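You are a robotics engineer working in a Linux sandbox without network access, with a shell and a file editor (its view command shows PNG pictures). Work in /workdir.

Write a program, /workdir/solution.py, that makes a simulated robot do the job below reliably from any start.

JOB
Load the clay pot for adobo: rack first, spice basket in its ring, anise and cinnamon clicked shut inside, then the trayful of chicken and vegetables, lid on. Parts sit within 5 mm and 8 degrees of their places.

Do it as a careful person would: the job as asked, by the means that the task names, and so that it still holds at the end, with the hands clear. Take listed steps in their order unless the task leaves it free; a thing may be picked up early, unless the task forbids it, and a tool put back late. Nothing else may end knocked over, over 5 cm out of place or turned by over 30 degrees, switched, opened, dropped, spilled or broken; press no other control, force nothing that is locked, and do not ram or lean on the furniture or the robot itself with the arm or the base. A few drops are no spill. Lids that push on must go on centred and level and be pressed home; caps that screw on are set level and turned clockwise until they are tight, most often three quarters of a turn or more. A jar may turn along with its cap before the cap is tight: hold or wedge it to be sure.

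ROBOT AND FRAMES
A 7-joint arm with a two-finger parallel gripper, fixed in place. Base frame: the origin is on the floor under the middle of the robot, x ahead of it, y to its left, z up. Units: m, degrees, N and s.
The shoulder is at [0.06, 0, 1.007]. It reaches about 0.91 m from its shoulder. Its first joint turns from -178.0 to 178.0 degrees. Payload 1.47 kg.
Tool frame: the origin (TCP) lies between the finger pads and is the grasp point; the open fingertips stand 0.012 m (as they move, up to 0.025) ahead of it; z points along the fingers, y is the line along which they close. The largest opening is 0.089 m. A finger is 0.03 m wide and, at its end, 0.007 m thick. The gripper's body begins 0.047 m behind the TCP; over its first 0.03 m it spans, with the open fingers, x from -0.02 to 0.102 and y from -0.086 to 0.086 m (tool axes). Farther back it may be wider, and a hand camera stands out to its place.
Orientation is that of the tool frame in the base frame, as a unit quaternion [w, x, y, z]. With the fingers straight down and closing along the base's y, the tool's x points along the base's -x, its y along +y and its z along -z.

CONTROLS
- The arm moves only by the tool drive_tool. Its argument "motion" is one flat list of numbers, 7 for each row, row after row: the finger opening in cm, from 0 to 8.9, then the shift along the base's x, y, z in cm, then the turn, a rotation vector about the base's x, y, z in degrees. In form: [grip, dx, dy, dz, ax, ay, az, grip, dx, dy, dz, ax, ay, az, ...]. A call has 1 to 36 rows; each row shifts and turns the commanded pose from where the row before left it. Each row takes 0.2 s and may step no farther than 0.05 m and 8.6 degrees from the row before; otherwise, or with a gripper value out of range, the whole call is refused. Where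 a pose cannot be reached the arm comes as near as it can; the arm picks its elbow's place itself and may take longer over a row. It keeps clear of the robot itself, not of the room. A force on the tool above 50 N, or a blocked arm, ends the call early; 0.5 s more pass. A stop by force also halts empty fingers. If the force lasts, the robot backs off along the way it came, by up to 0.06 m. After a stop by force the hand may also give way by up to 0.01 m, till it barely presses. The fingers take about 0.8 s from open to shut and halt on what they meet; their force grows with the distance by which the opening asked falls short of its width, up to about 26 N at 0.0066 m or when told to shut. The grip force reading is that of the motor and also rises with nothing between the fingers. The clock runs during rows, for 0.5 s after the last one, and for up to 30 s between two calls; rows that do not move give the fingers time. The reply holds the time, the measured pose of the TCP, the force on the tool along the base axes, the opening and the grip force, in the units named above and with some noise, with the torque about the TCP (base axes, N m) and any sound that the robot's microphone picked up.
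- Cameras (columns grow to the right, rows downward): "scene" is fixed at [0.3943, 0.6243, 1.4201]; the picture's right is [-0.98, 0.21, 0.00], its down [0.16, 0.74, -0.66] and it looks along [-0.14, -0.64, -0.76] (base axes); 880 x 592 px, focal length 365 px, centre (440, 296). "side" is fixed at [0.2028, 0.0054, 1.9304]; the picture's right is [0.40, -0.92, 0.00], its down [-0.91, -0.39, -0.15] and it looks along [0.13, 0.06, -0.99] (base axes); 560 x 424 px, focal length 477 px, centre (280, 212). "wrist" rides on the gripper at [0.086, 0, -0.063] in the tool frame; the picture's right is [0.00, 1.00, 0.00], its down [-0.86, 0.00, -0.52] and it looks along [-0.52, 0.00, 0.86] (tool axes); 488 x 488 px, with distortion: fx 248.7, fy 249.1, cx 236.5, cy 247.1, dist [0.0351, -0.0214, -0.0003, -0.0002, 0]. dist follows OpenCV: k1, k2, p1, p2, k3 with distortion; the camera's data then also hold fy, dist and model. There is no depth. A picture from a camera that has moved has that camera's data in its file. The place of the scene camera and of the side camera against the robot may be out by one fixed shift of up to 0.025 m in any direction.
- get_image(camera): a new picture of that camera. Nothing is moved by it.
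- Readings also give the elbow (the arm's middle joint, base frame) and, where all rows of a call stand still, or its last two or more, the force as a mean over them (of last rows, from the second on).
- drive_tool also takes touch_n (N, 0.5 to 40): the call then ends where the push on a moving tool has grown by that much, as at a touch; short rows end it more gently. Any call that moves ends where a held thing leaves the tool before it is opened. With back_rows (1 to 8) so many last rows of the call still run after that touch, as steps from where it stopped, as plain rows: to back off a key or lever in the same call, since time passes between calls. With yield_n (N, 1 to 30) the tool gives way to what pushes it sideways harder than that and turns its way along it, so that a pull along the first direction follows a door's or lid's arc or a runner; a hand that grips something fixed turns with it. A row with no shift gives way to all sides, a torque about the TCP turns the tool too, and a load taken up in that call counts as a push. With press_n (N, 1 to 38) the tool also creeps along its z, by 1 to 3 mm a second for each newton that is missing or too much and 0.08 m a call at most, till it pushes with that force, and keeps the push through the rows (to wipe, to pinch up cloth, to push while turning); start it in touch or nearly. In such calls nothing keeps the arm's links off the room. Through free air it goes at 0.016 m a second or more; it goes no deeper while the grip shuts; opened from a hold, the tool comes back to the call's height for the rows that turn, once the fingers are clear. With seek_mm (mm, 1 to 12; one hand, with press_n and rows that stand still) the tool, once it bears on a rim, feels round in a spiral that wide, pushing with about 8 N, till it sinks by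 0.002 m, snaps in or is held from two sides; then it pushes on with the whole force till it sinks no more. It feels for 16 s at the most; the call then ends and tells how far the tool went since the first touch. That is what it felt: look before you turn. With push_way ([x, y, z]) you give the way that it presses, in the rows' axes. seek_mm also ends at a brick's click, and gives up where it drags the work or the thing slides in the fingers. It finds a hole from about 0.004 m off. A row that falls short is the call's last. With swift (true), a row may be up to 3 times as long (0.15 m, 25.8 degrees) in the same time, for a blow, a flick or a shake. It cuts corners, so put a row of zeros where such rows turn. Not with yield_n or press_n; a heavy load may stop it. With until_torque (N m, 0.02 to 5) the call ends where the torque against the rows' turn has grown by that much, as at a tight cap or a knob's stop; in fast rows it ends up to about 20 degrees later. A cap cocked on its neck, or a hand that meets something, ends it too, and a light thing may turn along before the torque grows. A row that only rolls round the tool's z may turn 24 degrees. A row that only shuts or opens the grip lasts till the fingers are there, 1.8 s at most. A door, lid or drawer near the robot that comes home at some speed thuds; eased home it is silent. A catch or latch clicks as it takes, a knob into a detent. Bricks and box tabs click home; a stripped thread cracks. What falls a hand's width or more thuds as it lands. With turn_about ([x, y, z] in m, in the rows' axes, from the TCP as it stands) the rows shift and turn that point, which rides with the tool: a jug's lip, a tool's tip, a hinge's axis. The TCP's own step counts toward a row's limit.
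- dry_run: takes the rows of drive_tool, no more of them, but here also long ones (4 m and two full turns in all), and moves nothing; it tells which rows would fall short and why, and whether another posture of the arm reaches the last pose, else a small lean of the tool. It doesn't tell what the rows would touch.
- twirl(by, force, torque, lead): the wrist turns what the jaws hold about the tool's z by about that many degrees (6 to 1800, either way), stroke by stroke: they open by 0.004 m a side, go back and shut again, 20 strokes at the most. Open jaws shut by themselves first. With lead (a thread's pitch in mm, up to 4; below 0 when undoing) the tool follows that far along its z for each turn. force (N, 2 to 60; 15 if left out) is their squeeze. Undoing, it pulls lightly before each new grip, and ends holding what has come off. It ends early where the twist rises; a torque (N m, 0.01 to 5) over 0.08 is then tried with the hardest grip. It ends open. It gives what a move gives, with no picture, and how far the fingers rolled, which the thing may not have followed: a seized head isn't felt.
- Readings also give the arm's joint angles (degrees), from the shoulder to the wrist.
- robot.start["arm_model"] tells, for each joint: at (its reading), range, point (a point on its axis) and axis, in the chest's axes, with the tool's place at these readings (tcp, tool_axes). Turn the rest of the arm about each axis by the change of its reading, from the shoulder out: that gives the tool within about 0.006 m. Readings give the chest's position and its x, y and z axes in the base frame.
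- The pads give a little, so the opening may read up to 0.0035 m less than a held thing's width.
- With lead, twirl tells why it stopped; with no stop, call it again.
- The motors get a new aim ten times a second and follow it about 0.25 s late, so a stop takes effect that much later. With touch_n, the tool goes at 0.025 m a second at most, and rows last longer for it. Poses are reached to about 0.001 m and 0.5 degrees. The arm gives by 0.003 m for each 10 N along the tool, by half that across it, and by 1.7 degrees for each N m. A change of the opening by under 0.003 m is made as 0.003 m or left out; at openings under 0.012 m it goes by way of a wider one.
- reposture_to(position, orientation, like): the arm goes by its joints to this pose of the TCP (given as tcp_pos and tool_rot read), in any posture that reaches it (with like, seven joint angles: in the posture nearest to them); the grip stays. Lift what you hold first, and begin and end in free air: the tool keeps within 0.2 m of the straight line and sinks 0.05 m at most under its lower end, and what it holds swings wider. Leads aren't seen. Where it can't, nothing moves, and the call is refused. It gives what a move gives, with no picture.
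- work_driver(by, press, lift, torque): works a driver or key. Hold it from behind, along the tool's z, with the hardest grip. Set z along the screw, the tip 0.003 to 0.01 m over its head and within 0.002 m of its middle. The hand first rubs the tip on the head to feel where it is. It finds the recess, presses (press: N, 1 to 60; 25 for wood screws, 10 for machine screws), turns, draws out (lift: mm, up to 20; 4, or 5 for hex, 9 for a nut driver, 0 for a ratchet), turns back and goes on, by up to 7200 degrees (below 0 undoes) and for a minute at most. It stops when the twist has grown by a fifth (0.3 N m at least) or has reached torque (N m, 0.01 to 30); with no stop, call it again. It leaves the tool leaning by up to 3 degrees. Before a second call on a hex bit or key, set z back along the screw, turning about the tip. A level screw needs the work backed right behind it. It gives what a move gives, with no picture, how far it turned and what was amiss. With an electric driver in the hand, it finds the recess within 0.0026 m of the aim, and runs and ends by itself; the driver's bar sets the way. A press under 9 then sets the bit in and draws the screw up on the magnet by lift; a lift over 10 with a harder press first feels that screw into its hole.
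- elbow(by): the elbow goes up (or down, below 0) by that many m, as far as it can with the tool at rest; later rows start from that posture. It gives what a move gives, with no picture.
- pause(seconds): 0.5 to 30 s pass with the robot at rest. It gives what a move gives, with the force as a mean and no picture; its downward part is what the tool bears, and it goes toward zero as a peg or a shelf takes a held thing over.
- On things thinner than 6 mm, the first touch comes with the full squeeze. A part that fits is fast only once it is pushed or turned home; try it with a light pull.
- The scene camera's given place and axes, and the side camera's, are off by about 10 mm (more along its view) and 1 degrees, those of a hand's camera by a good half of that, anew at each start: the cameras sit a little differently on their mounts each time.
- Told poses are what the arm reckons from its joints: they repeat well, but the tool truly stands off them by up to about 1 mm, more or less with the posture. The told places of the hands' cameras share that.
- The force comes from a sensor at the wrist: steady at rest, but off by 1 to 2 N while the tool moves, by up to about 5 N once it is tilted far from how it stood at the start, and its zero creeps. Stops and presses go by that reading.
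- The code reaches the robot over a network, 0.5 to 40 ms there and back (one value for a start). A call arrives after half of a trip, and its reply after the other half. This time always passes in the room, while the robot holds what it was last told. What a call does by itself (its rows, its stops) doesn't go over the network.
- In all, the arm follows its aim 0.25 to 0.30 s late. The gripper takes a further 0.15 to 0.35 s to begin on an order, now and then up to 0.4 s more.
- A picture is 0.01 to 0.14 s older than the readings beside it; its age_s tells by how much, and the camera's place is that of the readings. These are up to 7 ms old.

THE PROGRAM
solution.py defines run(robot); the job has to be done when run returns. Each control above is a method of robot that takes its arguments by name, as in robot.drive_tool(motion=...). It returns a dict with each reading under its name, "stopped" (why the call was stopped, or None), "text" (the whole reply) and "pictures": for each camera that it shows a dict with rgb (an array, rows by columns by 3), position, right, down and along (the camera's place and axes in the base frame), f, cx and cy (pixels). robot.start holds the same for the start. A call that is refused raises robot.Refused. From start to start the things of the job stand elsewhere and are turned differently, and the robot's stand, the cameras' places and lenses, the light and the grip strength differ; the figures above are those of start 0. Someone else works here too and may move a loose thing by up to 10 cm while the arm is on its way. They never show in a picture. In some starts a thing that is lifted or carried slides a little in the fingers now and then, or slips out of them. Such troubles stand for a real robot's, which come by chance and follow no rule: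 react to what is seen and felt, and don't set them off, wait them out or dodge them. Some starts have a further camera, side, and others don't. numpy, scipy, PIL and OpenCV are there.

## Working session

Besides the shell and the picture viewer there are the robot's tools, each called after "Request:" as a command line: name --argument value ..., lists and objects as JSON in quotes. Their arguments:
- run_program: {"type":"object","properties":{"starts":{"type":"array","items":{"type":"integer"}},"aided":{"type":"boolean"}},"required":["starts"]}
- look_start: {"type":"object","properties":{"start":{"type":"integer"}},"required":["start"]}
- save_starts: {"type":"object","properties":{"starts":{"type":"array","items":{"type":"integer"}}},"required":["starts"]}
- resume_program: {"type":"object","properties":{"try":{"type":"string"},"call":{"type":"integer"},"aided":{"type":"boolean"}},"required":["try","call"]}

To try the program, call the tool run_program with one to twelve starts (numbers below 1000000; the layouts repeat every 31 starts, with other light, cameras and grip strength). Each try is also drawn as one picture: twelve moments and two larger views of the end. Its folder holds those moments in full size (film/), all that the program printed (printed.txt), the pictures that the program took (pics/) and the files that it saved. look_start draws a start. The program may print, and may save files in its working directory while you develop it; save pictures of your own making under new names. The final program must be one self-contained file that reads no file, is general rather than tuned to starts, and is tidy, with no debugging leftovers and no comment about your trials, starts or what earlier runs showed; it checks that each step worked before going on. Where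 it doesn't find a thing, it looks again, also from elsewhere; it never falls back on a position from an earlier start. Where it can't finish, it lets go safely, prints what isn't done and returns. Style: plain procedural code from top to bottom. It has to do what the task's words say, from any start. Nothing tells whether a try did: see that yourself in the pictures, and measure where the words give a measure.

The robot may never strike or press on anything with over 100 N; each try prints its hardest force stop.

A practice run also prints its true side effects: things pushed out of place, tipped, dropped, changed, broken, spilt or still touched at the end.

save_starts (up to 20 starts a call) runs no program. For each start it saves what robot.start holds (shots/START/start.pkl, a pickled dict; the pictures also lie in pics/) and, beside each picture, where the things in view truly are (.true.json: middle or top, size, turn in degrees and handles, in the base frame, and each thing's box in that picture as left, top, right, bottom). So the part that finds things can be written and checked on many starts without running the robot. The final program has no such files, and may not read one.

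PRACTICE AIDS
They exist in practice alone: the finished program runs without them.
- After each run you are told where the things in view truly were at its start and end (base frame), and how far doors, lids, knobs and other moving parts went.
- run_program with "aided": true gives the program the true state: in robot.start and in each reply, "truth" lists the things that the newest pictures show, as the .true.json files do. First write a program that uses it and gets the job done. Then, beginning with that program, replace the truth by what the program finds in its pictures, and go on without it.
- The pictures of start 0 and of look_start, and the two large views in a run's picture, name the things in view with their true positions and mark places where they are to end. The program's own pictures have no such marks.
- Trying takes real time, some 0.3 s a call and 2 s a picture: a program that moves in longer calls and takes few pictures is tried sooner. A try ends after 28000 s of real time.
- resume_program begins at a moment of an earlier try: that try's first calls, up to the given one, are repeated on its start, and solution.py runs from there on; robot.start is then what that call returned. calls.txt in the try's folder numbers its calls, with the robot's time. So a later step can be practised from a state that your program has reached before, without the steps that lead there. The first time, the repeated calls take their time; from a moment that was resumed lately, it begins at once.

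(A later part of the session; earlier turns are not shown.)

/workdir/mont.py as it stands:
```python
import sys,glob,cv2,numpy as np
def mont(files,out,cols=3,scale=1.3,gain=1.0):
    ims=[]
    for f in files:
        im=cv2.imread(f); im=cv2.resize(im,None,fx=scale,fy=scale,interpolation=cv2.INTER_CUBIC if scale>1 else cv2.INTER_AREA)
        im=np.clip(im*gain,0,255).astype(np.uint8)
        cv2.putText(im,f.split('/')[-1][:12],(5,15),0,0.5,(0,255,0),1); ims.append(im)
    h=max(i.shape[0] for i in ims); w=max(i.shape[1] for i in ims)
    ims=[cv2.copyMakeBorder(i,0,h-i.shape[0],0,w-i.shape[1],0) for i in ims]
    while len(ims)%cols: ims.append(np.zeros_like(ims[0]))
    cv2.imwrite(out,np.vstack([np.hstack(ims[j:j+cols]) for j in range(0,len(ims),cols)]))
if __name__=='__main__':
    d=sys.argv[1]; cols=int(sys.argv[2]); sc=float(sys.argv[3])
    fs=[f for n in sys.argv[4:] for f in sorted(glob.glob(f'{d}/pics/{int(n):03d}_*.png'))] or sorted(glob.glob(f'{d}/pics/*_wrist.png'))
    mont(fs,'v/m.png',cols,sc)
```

Request:
run_program --starts '[0]' --aided true

```text
start 0: the program ran to its end; ended at 145 s after 147 calls; force stops 0; side effects: none; picture: runs/007_start0/film.png
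truly, at the start (base frame, m): clay pot middle [0.404, 0.024, 0.781], turned -91.0 degrees; braising rack middle [0.642, -0.395, 0.753], turned 90.0 degrees; spice basket middle [0.645, 0.304, 0.763], turned 95.0 degrees; clay pot lid middle [0.402, -0.334, 0.767], turned 89.0 degrees; large star anise middle [0.593, 0.464, 0.748], turned -75.0 degrees; thick cinnamon quill middle [0.667, 0.468, 0.749], turned 93.0 degrees; plump drumstick middle [0.384, 0.268, 0.762], turned -35.0 degrees; plump drumstick middle [0.387, 0.341, 0.762], turned -28.0 degrees; large shiitake cap middle [0.345, 0.406, 0.755], turned -88.0 degrees; large shiitake cap middle [0.365, 0.472, 0.755], turned -18.0 degrees; small garlic head middle [0.419, 0.408, 0.763], turned -88.0 degrees; ginger chunk middle [0.488, 0.311, 0.753], turned -59.0 degrees; red onion half middle [0.465, 0.465, 0.756], turned -58.0 degrees; spice basket lid middle [0.637, 0.394, 0.755], turned 95.0 degrees; yellow tray middle [0.408, 0.368, 0.747], turned -88.0 degrees
truly, at the end (base frame, m): clay pot middle [0.404, 0.024, 0.781], turned -91.0 degrees; clay pot lid middle [0.404, 0.025, 0.839], turned 89.0 degrees; large star anise middle [0.593, 0.464, 0.748], turned -75.0 degrees; thick cinnamon quill middle [0.667, 0.468, 0.749], turned -71.0 degrees; plump drumstick middle [0.384, 0.268, 0.762], turned -35.0 degrees; plump drumstick middle [0.387, 0.341, 0.762], turned -28.0 degrees; large shiitake cap middle [0.345, 0.406, 0.755], turned -88.0 degrees; large shiitake cap middle [0.365, 0.472, 0.755], turned -18.0 degrees; small garlic head middle [0.419, 0.408, 0.763], turned -88.0 degrees; ginger chunk middle [0.488, 0.311, 0.753], turned -59.0 degrees; red onion half middle [0.465, 0.465, 0.756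], turned -58.0 degrees; leaflet middle [0.647, 0.015, 0.873], turned -90.0 degrees; yellow tray middle [0.408, 0.368, 0.747], turned -88.0 degrees
............................................................................................................................................................................................................................................................................................................................................................................................................................................................................................................................................................................................................................................................................................................................................................................................................................................................................................................................................................................................................................................................................................................................................................................................................................................................................................................................................................................................................................................................................................................................................................................................................................................................................................................................................................................................................................................................................................................................................................................................................................................................................................................................................................................................................................................................................................................................................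.......................................................................................................................................................................................................................................................
```

```bash
cd /workdir; cut -c1-170 runs/007_start0/printed.txt | grep -v -E '^(chest|elbow|joint|t:|tcp|tool|force|torq|width|grasp|\.\.\.)' | sed -E 's/ \[[-0-9., ]+\] t [0-9.]+$//'; ls runs/007_start0/pics/*.png | xargs -n1 basename | tr '\n' ' '; python3 -c "
import cv2,glob,numpy as np
fs=sorted(glob.glob('runs/007_start0/pics/*_scene.png'))[1:]
ims=[cv2.resize(np.clip(cv2.imread(f)[60:460,290:590]*1.6,0,255).astype('u1'),None,fx=2,fy=2,interpolation=cv2.INTER_CUBIC) for f in fs]
cv2.imwrite('v/a.png',np.vstack([np.hstack(ims[:3]),np.hstack(ims[3:6])]))"
```

```text
jump [0.352  0.4321 0.995 ] -> [0.3521, 0.4316, 0.9946] rerr 0.3 [  56.  -10.    0.  138.   74.   17. -177.] [72.7, -10.5, -15.6, 138.6, 71.2, 14.1, -176.4] None dt 2.2 [
grip 8.9 0.0889 0.0 [0.3, -0.2, 0.1] [0.3523, 0.4315, 0.9946]
jump [0.352  0.4321 0.995 ] -> [0.3519, 0.4321, 0.995] rerr 0.3 [ 56. -10.   0. 138.  74.  17. -87.] [56.3, -10.0, 0.0, 138.1, 73.9, 16.5, -87.4] None dt 2.6 [0.3, -0.4, 
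grip 8.9 0.0889 0.0 [0.3, -0.3, 0.2] [0.352, 0.4321, 0.9952]
grip 6 0.0601 0.1 [0.1, -0.4, 0.2] [0.352, 0.4321, 0.9952]
grip 4 0.04 0.0 [0.2, -0.3, 0.3] [0.352, 0.4321, 0.9952]
grip 2 0.02 0.2 [0.1, -0.3, 0.3] [0.352, 0.4321, 0.9952]
grip 0 0.0 21.0 [0.2, -0.4, 0.2] [0.352, 0.4321, 0.9952]
grip 8.9 0.0889 0.1 [0.0, -0.4, 0.1] [0.352, 0.4321, 0.9952]
jump [0.45 0.   1.1 ] -> [0.4496, 0.0004, 1.0997] rerr 0.1 [  0. -29.   0. 127.  -0.  67.   0.] [-0.9, -29.3, 0.7, 127.2, 0.5, 67.0, -0.5] None dt 3.2 [0.3, -0.3, -0.2]
jump [ 0.612 -0.375  0.9  ] -> [0.6124, -0.3748, 0.8995] rerr 0.3 [-34.  31.   0.  90.  -0.  44.  -0.] [-34.0, 31.3, -0.3, 90.0, 0.6, 43.6, -0.3] None dt 2.1 [0.3, -0.1, 
go [ 0.642 -0.395  0.82 ] -> [0.6413, -0.3955, 0.8213] rerr 0.3 F [0.6, 0.2, 0.1] T [-0.03, 0.1, -0.02] w 0.0889 0.1 None
[0.59, 0.23, -0.07]
go [ 0.642 -0.395  0.772] -> [0.6427, -0.3955, 0.7714] rerr 0.3 F [0.4, -0.4, 0.3] T [0.07, 0.06, 0.01] w 0.0889 0.0 None
grip 0 0.064 26.0 [0.4, -0.5, 0.4] [0.6424, -0.3955, 0.7718]
[0.07, -0.45, 0.62]
go [ 0.642 -0.395  0.8  ] -> [0.6416, -0.3944, 0.798] rerr 0.3 F [0.3, -0.1, -2.0] T [0.02, 0.03, -0.01] w 0.064 25.6 None
[0.25, 0.16, -1.8] [-0.01, 0.02, -0.01]
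TRUTH [('braising rack', [0.642, -0.394, 0.779], 90.0, 1, [0.765, 0.794])]
go [ 0.5  -0.3   0.88] -> [0.5009, -0.3002, 0.8809] rerr 0.2 F [0.2, -0.2, -2.0] T [0.03, 0.02, 0.01] w 0.064 25.7 None
go [0.404 0.024 0.88 ] -> [0.4033, 0.0239, 0.8799] rerr 0.1 F [0.2, -0.2, -1.9] T [0.03, 0.01, 0.01] w 0.064 25.3 None
TRUTH [('braising rack', [0.403, 0.024, 0.861], 90.0, 0, [0.848, 0.875])]
go [0.404 0.024 0.8  ] -> [0.4037, 0.024, 0.8003] rerr 0.4 F [0.0, 0.3, -2.3] T [-0.05, 0.01, -0.01] w 0.064 26.0 None
go [0.404 0.024 0.77 ] -> [0.4045, 0.0239, 0.7796] rerr 0.3 F [0.3, -0.4, -2.4] T [0.04, 0.01, 0.0] w 0.064 26.2 stopped in row 10: the force on the tool changed by as mu
stopped in row 10: the force on the tool changed by as much as was asked; the commanded pose now lies on the row's line, as far along as the tool got
grip 8.9 0.0884 0.1 [0.4, 0.3, 0.1] [0.4036, 0.0239, 0.7793]
go [0.404 0.024 0.88 ] -> [0.403, 0.0245, 0.88] rerr 0.3 F [0.0, 0.2, -0.1] T [-0.05, 0.02, 0.0] w 0.0884 0.0 None
TRUTH [('braising rack', [0.404, 0.024, 0.761], 90.0, 0, [0.748, 0.774])]
jump [0.55 0.33 0.95] -> [0.55, 0.3297, 0.9498] rerr 0.2 [ 34.  24.   0.  88.  -0.  68. -56.] [32.7, 24.2, 1.6, 87.8, -0.7, 68.0, -55.7] None dt 2.8 [-0.1, 0.0, 0.0]
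go [0.645 0.304 0.84 ] -> [0.6452, 0.3048, 0.8412] rerr 0.3 F [0.3, 0.1, 0.5] T [-0.02, 0.03, 0.01] w 0.0744 0.1 None
[0.3, 0.27, 0.25]
go [0.645 0.304 0.787] -> [0.6443, 0.3033, 0.7868] rerr 0.4 F [0.2, -0.3, 0.1] T [0.04, 0.04, 0.0] w 0.0744 0.1 None
grip 0 0.0557 25.9 [-0.5, -0.6, 2.1] [0.6444, 0.3034, 0.787]
go [0.625 0.324 0.88 ] -> [0.6258, 0.3236, 0.8794] rerr 0.3 F [0.2, -0.4, -0.2] T [0.07, 0.04, 0.0] w 0.0557 25.2 None
[0.14, -0.36, -0.29]
TRUTH [('spice basket', [0.626, 0.325, 0.855], 96.0, 0, [0.836, 0.874])]
go [0.434 0.3   0.88 ] -> [0.4332, 0.3003, 0.8802] rerr 0.3 F [-0.2, -0.2, -0.4] T [0.03, -0.01, 0.0] w 0.0557 25.6 None
go [0.404 0.024 0.88 ] -> [0.4036, 0.0242, 0.8805] rerr 0.3 F [0.1, 0.2, -0.2] T [-0.03, 0.02, 0.0] w 0.0557 25.7 None
TRUTH [('spice basket', [0.405, 0.025, 0.857], 96.0, 0, [0.838, 0.876])]
go [0.404 0.024 0.83 ] -> [0.4035, 0.0239, 0.8289] rerr 0.2 F [0.0, 0.0, -0.6] T [0.01, 0.01, 0.0] w 0.0557 26.1 None
go [0.404 0.024 0.785] -> [0.4031, 0.0242, 0.7978] rerr 0.2 F [0.2, 0.0, 0.7] T [0.03, 0.09, 0.0] w 0.0557 25.7 stopped in row 13: the force on the tool changed by as muc
stopped in row 13: the force on the tool changed by as much as was asked; the commanded pose now lies on the row's line, as far along as the tool got
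grip 7.5 0.0748 0.0 [0.1, -0.1, 0.1] [0.4042, 0.0236, 0.7974]
go [0.404 0.024 0.85 ] -> [0.4029, 0.0244, 0.8506] rerr 0.4 F [0.4, -0.4, 0.3] T [0.05, 0.08, 0.01] w 0.0748 0.0 None
TRUTH [('spice basket', [0.404, 0.025, 0.774], 96.0, 0, [0.755, 0.793])]
go [0.404 0.024 0.9  ] -> [0.4052, 0.0252, 0.9] rerr 0.1 F [-0.4, -0.3, 0.2] T [0.05, -0.03, 0.01] w 0.0748 0.0 None
jump [0.607 0.374 0.88 ] -> [0.6073, 0.3743, 0.8806] rerr 0.4 [34. 35.  0. 86.  1. 50. -7.] [33.9, 35.2, 0.3, 85.1, 0.8, 50.1, -6.3] None dt 2.1 [-0.4, -0.2, 0.4]
go [0.637 0.394 0.82 ] -> [0.637, 0.3937, 0.819] rerr 0.5 F [0.1, -0.3, -0.1] T [0.06, 0.02, 0.02] w 0.0396 0.1 None
go [0.637 0.394 0.76 ] -> [0.6373, 0.3935, 0.7812] rerr 0.1 F [-0.4, -0.2, 0.9] T [0.01, 0.0, 0.01] w 0.0396 0.1 stopped in row 15: the force on the tool changed by as mu
go [0.6373 0.3935 0.7832] -> [0.6375, 0.3935, 0.7833] rerr 0.1 F [0.1, -0.1, 0.0] T [0.02, 0.02, 0.01] w 0.0396 0.0 None
grip 0 0.0176 26.2 [0.2, 0.2, 0.2] [0.6374, 0.3934, 0.7832]
go [0.617 0.394 0.88 ] -> [0.6164, 0.395, 0.8803] rerr 0.3 F [0.4, -0.1, 0.2] T [0.04, 0.07, 0.01] w 0.0176 26.1 None
TRUTH [('spice basket lid', [0.617, 0.395, 0.852], 95.0, 0, [0.841, 0.864])]
go [0.404 0.024 0.88 ] -> [0.4036, 0.0238, 0.8798] rerr 0.1 F [-0.1, 0.0, -0.4] T [0.01, -0.01, 0.01] w 0.0176 25.6 None
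TRUTH [('spice basket lid', [0.405, 0.025, 0.853], 95.0, 0, [0.841, 0.864])]
go [0.404 0.024 0.84 ] -> [0.4032, 0.0233, 0.8396] rerr 0.2 F [0.2, -0.1, -0.2] T [0.03, 0.04, 0.01] w 0.0176 26.8 None
go [0.404 0.024 0.8  ] -> [0.4041, 0.0237, 0.8259] rerr 0.2 F [0.3, -0.2, 1.1] T [0.04, 0.05, 0.01] w 0.0176 26.0 stopped in row 7: the force on the tool changed by as mu
stopped in row 7: the force on the tool changed by as much as was asked; the commanded pose now lies on the row's line, as far along as the tool got
TRUTH [('spice basket lid', [0.405, 0.024, 0.799], 95.0, 0, [0.787, 0.81])]
go [0.4041 0.0237 0.8139] -> [0.4041, 0.024, 0.8259] rerr 0.1 F [-0.2, -0.5, 2.0] T [0.09, 0.02, 0.02] w 0.0176 25.9 stopped in row 4: the force on the tool changed by as
stopped in row 4: the force on the tool changed by as much as was asked; the commanded pose now lies on the row's line, as far along as the tool got
[0.12, -0.44, 1.3] [0.4042 0.024  0.8259]
go [0.4042 0.024  0.8139] -> [0.4039, 0.0242, 0.8251] rerr 0.2 F [0.5, 0.0, -0.5] T [0.02, 0.09, 0.01] w 0.0176 25.8 stopped in row 4: the force on the tool changed by as
heard: snap
stopped in row 4: the force on the tool changed by as much as was asked; the commanded pose now lies on the row's line, as far along as the tool got
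[0.42, -0.12, -0.48] [0.4043 0.0241 0.8255]
go [0.4043 0.0241 0.8135] -> [0.4048, 0.0239, 0.8247] rerr 0.2 F [0.4, -0.9, 0.6] T [0.08, 0.02, 0.02] w 0.0176 26.1 stopped in row 4: the force on the tool changed by as
stopped in row 4: the force on the tool changed by as much as was asked; the commanded pose now lies on the row's line, as far along as the tool got
[0.55, -0.69, 0.57] [0.4047 0.024  0.8247]
grip 4 0.04 0.1 [0.0, -0.2, 0.3] [0.4043, 0.0231, 0.8248]
go [0.404 0.024 0.88 ] -> [0.4032, 0.0245, 0.8795] rerr 0.3 F [0.0, 0.0, -0.3] T [0.02, 0.04, 0.0] w 0.04 0.0 None
TRUTH [('spice basket lid', [0.405, 0.024, 0.798], 94.0, 0, [0.786, 0.809])]
TRUTH [('spice basket', [0.405, 0.024, 0.774], 95.0, 0, [0.755, 0.793])]
jump [ 0.402 -0.334  0.9  ] -> [0.4027, -0.3333, 0.9002] rerr 0.1 [-44.   6.   0. 121.  -0.  53. -14.] [-43.4, 6.0, -0.8, 121.3, 0.0, 52.7, -14.2] None dt 2.8 [0.2, -0.1,
grip 7 0.07 0.1 [0.4, 0.0, 0.1] [0.4012, -0.3344, 0.9004]
go [ 0.402 -0.334  0.83 ] -> [0.4027, -0.3337, 0.8302] rerr 0.2 F [0.3, -0.1, 0.1] T [0.0, 0.03, -0.01] w 0.07 0.0 None
go [ 0.402 -0.334  0.77 ] -> [0.4025, -0.3339, 0.7869] rerr 0.2 F [-0.1, 0.3, 0.9] T [0.0, 0.05, 0.02] w 0.07 0.1 stopped in row 17: the force on the tool changed by as m
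go [ 0.4025 -0.3339  0.7919] -> [0.403, -0.3331, 0.7916] rerr 0.3 F [0.2, -0.2, 0.5] T [0.04, 0.02, 0.0] w 0.07 0.1 None
grip 0 0.0352 25.8 [-1.3, 0.8, 4.9] [0.4027, -0.3342, 0.794]
go [ 0.402 -0.334  0.9  ] -> [0.4024, -0.3339, 0.8978] rerr 0.3 F [0.6, -0.5, -5.5] T [0.06, 0.06, 0.01] w 0.0352 25.7 None [-42.5, 6.2, -2.0, 121.5, 0.7, 52.3, -14.8] t 
[0.59, -0.36, -5.49]
TRUTH [('clay pot lid', [0.402, -0.334, 0.871], 89.0, 0, [0.844, 0.897])]
go [0.404 0.024 0.9  ] -> [0.4036, 0.0245, 0.8994] rerr 0.4 F [0.5, -0.3, -5.3] T [0.05, 0.08, 0.0] w 0.0352 26.3 None
TRUTH [('clay pot lid', [0.403, 0.025, 0.873], 90.0, 0, [0.845, 0.9])]
go [0.404 0.024 0.84 ] -> [0.4036, 0.0245, 0.8669] rerr 0.4 F [0.5, -0.4, -5.2] T [0.05, 0.06, 0.01] w 0.0352 25.8 stopped in row 14: the force on the tool changed by as 
stopped in row 14: the force on the tool changed by as much as was asked; the commanded pose now lies on the row's line, as far along as the tool got
grip 7 0.0695 0.0 [0.4, -0.6, 0.1] [0.4036, 0.0247, 0.8656]
go [0.404 0.024 0.98 ] -> [0.4034, 0.0244, 0.9802] rerr 0.1 F [0.3, 0.0, -0.3] T [0.0, 0.06, 0.0] w 0.0695 0.0 None
TRUTH [('clay pot lid', [0.404, 0.025, 0.839], 89.0, 0, [0.813, 0.866])]
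000_scene.png 000_side.png 000_wrist.png 003_scene.png 006_scene.png 009_scene.png 010_wrist.png 013_scene.png 014_wrist.png 017_scene.png 018_wrist.png 021_scene.png 022_wrist.png 028_wrist.png 032_wrist.png 034_wrist.png 038_wrist.png 041_wrist.png 042_side.png 047_wrist.png 048_side.png 052_wrist.png 055_wrist.png 060_wrist.png 061_side.png 066_wrist.png 071_wrist.png 074_wrist.png 075_side.png 080_wrist.png 081_side.png 085_wrist.png 088_wrist.png 093_wrist.png 094_side.png 100_wrist.png 106_wrist.png 110_wrist.png 111_side.png 114_wrist.png 115_side.png 119_wrist.png 122_wrist.png 123_side.png 131_wrist.png 136_wrist.png 137_side.png 138_side.png 143_wrist.png 150_wrist.png 153_wrist.png 154_side.png 158_wrist.png 159_side.png 162_wrist.png 167_wrist.png 168_side.png 
```

View /workdir/v/a.png

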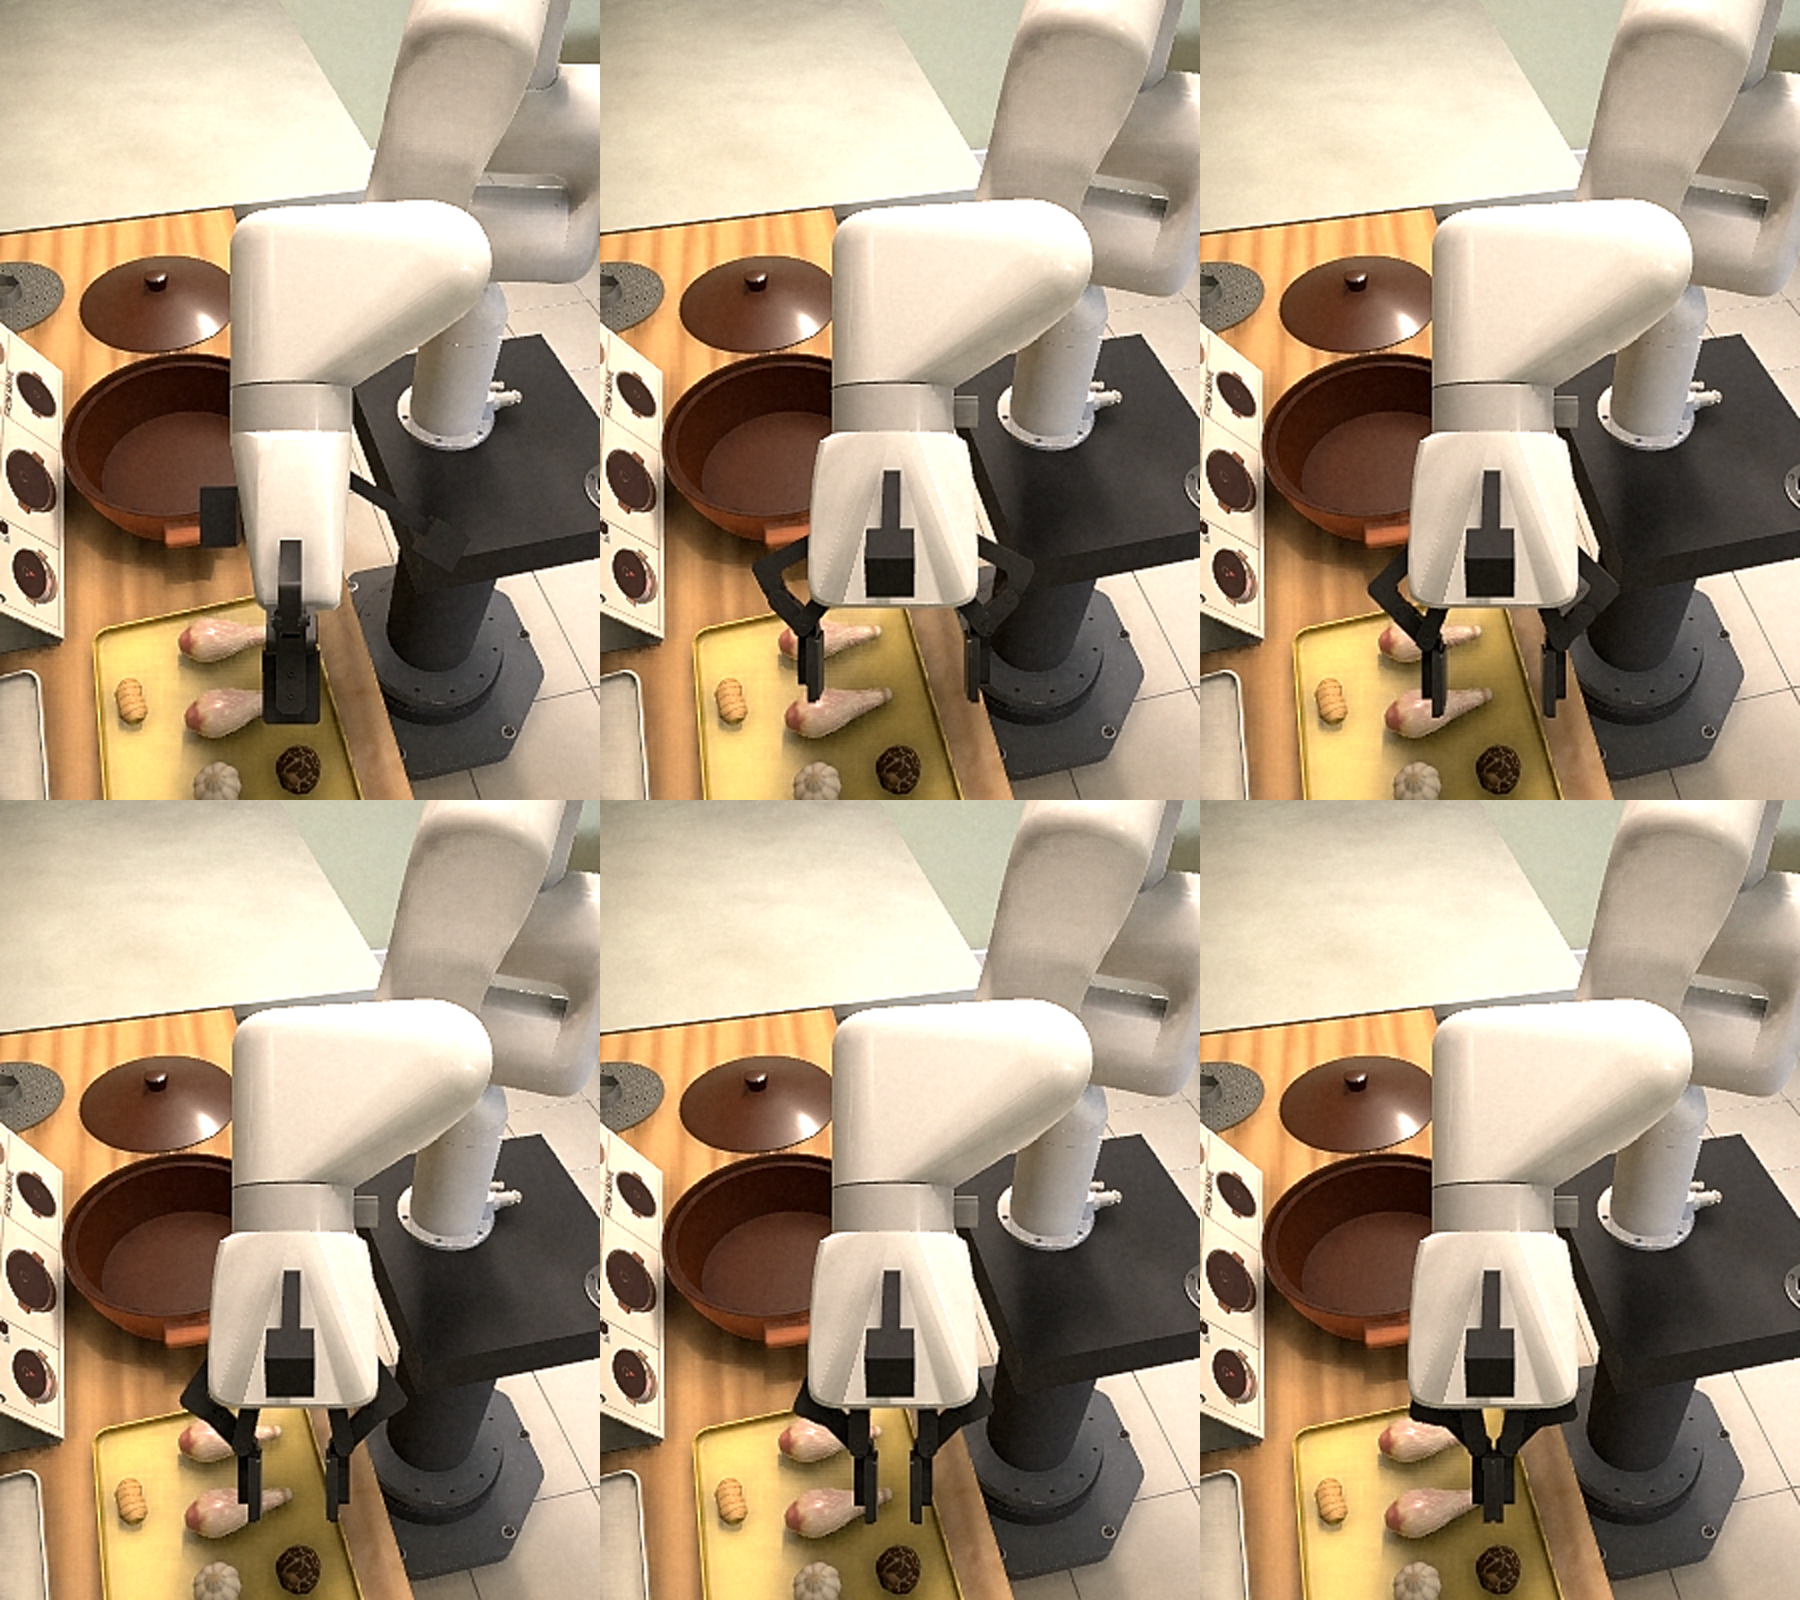

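```bash
cd /workdir; python3 mont.py runs/007_start0 4 1.0 32 41 47 60 66 80 85 93 100 114 119 136 143 153 158 167
```

```text
(no output)
```

View /workdir/v/m.png

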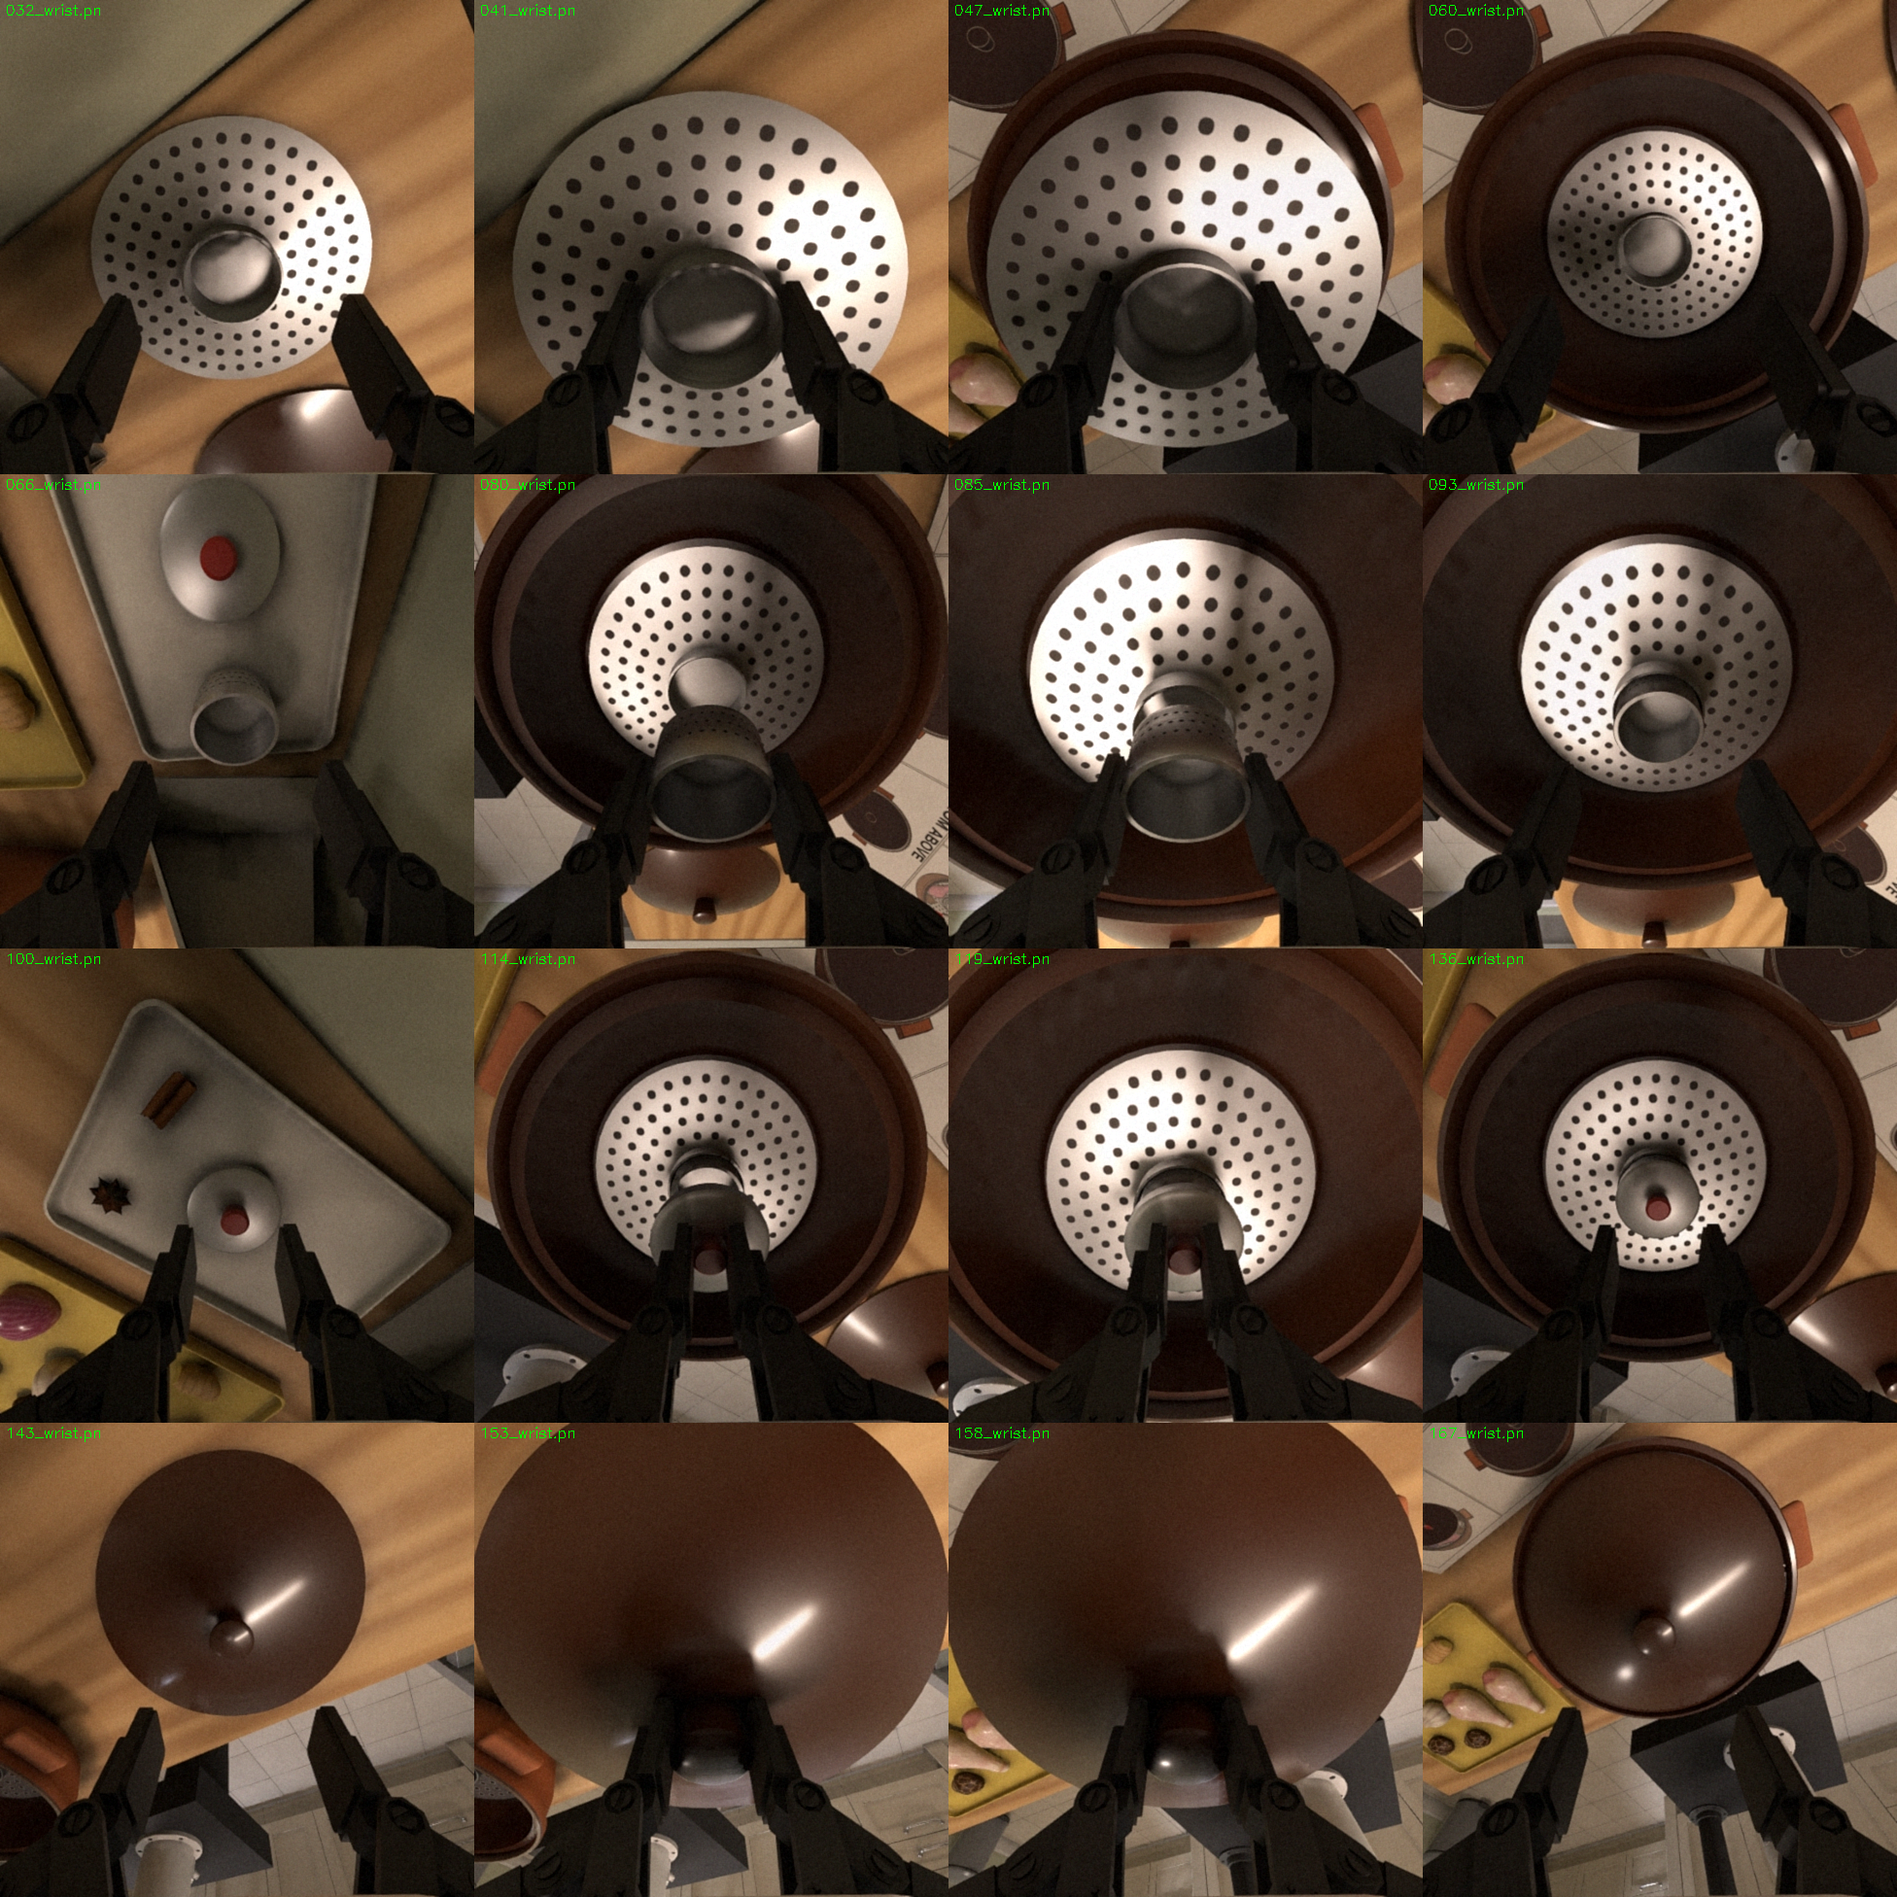

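```bash
cd /workdir; cat > vis0.py <<'E'
import json,numpy as np,cv2,glob
from scipy.optimize import least_squares
def spin(v): return cv2.Rodrigues(np.radians(np.asarray(v,float)))[0]
def load(path):
    c=json.load(open(path+'.json')); c['rgb']=cv2.imread(path+'.png')[:,:,::-1].copy(); return c
def pose(c,fix):
    A=np.array([c['right'],c['down'],c['along']]).T
    return np.array(c['position'])+A@fix[:3], A@spin(fix[3:])
def project(c,P,fix):
    p,A=pose(c,fix); Q=(P-p)@A
    n=Q[...,:2]/Q[...,2:]; r2=(n*n).sum(-1,keepdims=True)
    return n*(1+c['dist'][0]*r2+c['dist'][1]*r2*r2)*[c['f'],c['fy']]+[c['cx'],c['cy']]
def rays(c,uv,fix):
    K=np.array([[c['f'],0,c['cx']],[0,c['fy'],c['cy']],[0,0,1.]])
    n=cv2.undistortPoints(np.array(uv,float).reshape(-1,1,2),K,np.array(c['dist'],float)).reshape(-1,2)
    p,A=pose(c,fix)
    return p,np.c_[n,np.ones(len(n))]@A.T
def onz(c,uv,z,fix):
    p,d=rays(c,uv,fix); return p+d*((z-p[2])/d[:,2])[:,None]
def top(c,ctr,z,half,px,fix):
    g=np.arange(-half,half,px); P=np.dstack([*np.meshgrid(ctr[0]+g,ctr[1]+g),np.full((len(g),len(g)),z)])
    uv=project(c,P,fix).astype('f'); return cv2.remap(c['rgb'],uv,None,cv2.INTER_CUBIC)
def dots(c):
    g=cv2.GaussianBlur(c['rgb'].astype('f').mean(2),(0,0),0.8)
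    bg=cv2.morphologyEx(g,cv2.MORPH_CLOSE,cv2.getStructuringElement(cv2.MORPH_ELLIPSE,(23,23)))
    m=(g<0.7*bg).astype('u1'); n,lab,st,ce=cv2.connectedComponentsWithStats(m)
    ok=(st[:,4]>8)&(st[:,4]<350)&(st[:,4]>0.6*st[:,2]*st[:,3])&(st[:,2]<1.8*st[:,3])&(st[:,3]<1.8*st[:,2])
    return ce[ok]
E
python3 -c "
from vis0 import *
np.set_printoptions(precision=4,suppress=True)
P='runs/007_start0/pics/'
cs=[load(P+n+'_wrist') for n in ('060','080','085','093','114','119','136')]
fix=np.zeros(6)
D=[]
for c in cs:
    d=dots(c); q=onz(c,d,0.754,fix); r=np.hypot(q[:,0]-0.404,q[:,1]-0.024); D.append(d[(r>0.036)&(r<0.092)])
q=onz(cs[0],D[0],0.754,fix); 
def res(x):
    out=[]
    for c,d in zip(cs,D):
        q=onz(c,d,x[8],x[:6]); r=np.hypot(q[:,0]-x[6],q[:,1]-x[7]); e=r[:,None]-x[9:13]; out.append(e[np.arange(len(e)),np.abs(e).argmin(1)])
    return np.r_[np.concatenate(out),(x[8]-0.754)*10]
x=np.r_[fix,0.404,0.024,0.754,0.042,0.056,0.07,0.084]
s=least_squares(res,x,loss='cauchy',f_scale=0.002,x_scale=[.001]*3+[.3]*3+[.001]*7); s=least_squares(res,s.x,loss='cauchy',f_scale=0.0004,x_scale=[.001]*3+[.3]*3+[.001]*7); print(s.x,np.median(np.abs(s.fun)))
fix=s.x[:6]; np.save('fix0.npy',fix)
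q=onz(cs[0],D[0],s.x[8],fix)-[*s.x[6:8],0]; r=np.hypot(q[:,0],q[:,1])
for R in s.x[9:13]: a=np.sort(np.degrees(np.arctan2(q[:,1],q[:,0]))[abs(r-R)<0.002]); print(R,len(a),360/np.median(np.diff(a)))
# radial-height consistency plots for the pot
E=[load('runs/005_start0/pics/038_wrist')]+cs
import itertools
rs=np.arange(0.0,0.16,0.0002); zs=np.arange(0.735,0.835,0.0002); an=np.radians(np.arange(0,360,4))
def plot(cams,ctr,rs,zs):
  acc=np.zeros((len(zs),len(rs)),'f')
  for c in cams:
    g=np.log(cv2.GaussianBlur(c['rgb'].astype('f').mean(2),(0,0),0.7)+8)
    gm=np.minimum(np.hypot(cv2.Sobel(g,5,1,0),cv2.Sobel(g,5,0,1)),0.6)
    for a in an:
        Pn=np.dstack([ctr[0]+rs[None]*np.cos(a)+0*zs[:,None],ctr[1]+rs[None]*np.sin(a)+0*zs[:,None],zs[:,None]+0*rs[None]])
        acc+=cv2.remap(gm,project(c,Pn,fix).astype('f'),None,cv2.INTER_LINEAR)
  return acc
def show(acc,rs,zs):
  from scipy.ndimage import maximum_filter
  pk=np.argwhere((acc==maximum_filter(acc,15))&(acc>np.percentile(acc,90)))
  for i,j in sorted(pk.tolist(),key=lambda t:-acc[t[0],t[1]])[:7]: print('   r %.4f z %.4f %.1f'%(rs[j],zs[i],acc[i,j]))
  return cv2.applyColorMap(cv2.normalize(acc[::-1],None,0,255,cv2.NORM_MINMAX).astype('u1'),cv2.COLORMAP_JET)
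L=lambda r,*n:[load(f'runs/{r}_start0/pics/{k:03d}_wrist') for k in n]
ims=[]
for nm,cams,ctr in (('pot',L('005',38)+L('007',60,80,114,136,167),(0.4038,0.0243)),('rack',L('005',29,31)+L('007',28,32,34),(0.642,-0.395)),('lid',L('005',22,25,29)+L('007',143),(0.402,-0.334)),('basket',L('005',42,45,49)+L('007',66),(0.645,0.304)),('cap',L('005',42,45,47,49)+L('007',66,100),(0.637,0.394)),('emptypot',L('005',38,22,40)+L('007',143),(0.4038,0.0243))):
  print(nm); ims.append(show(plot(cams,ctr,rs,zs),rs,zs))
cv2.imwrite('v/a.png',np.vstack([np.hstack(ims[:2]),np.hstack(ims[2:4]),np.hstack(ims[4:6])]))
"
```

```text
[-0.0024 -0.001   0.0006 -0.4847  0.0939  0.8418  0.4045  0.0243  0.754
  0.042   0.056   0.0699  0.0839] 0.00014715368846542065
0.041954947889556476 16 18.000567403679977
0.055955648957980574 24 23.944962686854197
0.06988813375436985 30 30.0462564400118
0.08386378285624861 36 36.06001851944802
pot
   r 0.1240 z 0.8116 294.9
   r 0.1258 z 0.8212 292.0
   r 0.1214 z 0.8188 275.9
   r 0.1222 z 0.8164 275.4
   r 0.1004 z 0.7480 274.1
   r 0.1296 z 0.8208 272.3
   r 0.1184 z 0.8274 265.4
rack
   r 0.0314 z 0.7626 237.1
   r 0.0000 z 0.7950 213.0
   r 0.0308 z 0.7414 210.3
   r 0.0292 z 0.7438 208.1
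   r 0.0284 z 0.7468 205.8
   r 0.0000 z 0.7906 203.4
   r 0.0966 z 0.7452 200.4
lid
   r 0.0000 z 0.7722 195.8
   r 0.0050 z 0.7662 192.2
   r 0.0074 z 0.7574 191.6
   r 0.0036 z 0.7734 190.3
   r 0.0064 z 0.7604 190.2
   r 0.0000 z 0.7786 189.3
   r 0.0086 z 0.7632 186.2
basket
   r 0.0000 z 0.7350 174.9
   r 0.0260 z 0.7786 168.1
   r 0.0000 z 0.8124 164.5
   r 0.0002 z 0.7768 164.2
   r 0.0000 z 0.7808 147.5
   r 0.0024 z 0.7802 140.4
   r 0.0000 z 0.8184 138.5
cap
   r 0.0088 z 0.7614 288.1
   r 0.0086 z 0.7510 279.6
   r 0.0000 z 0.7520 253.7
   r 0.0000 z 0.7480 249.4
   r 0.0022 z 0.7488 243.2
   r 0.0312 z 0.7496 212.9
   r 0.0000 z 0.7420 210.2
emptypot
   r 0.1032 z 0.7398 95.5
   r 0.1044 z 0.7352 93.7
   r 0.1012 z 0.7450 89.1
   r 0.1292 z 0.7528 86.0
   r 0.1264 z 0.8196 85.7
   r 0.1292 z 0.8040 85.5
   r 0.1068 z 0.7440 85.3<string>:32: RuntimeWarning: overflow encountered in cast
```

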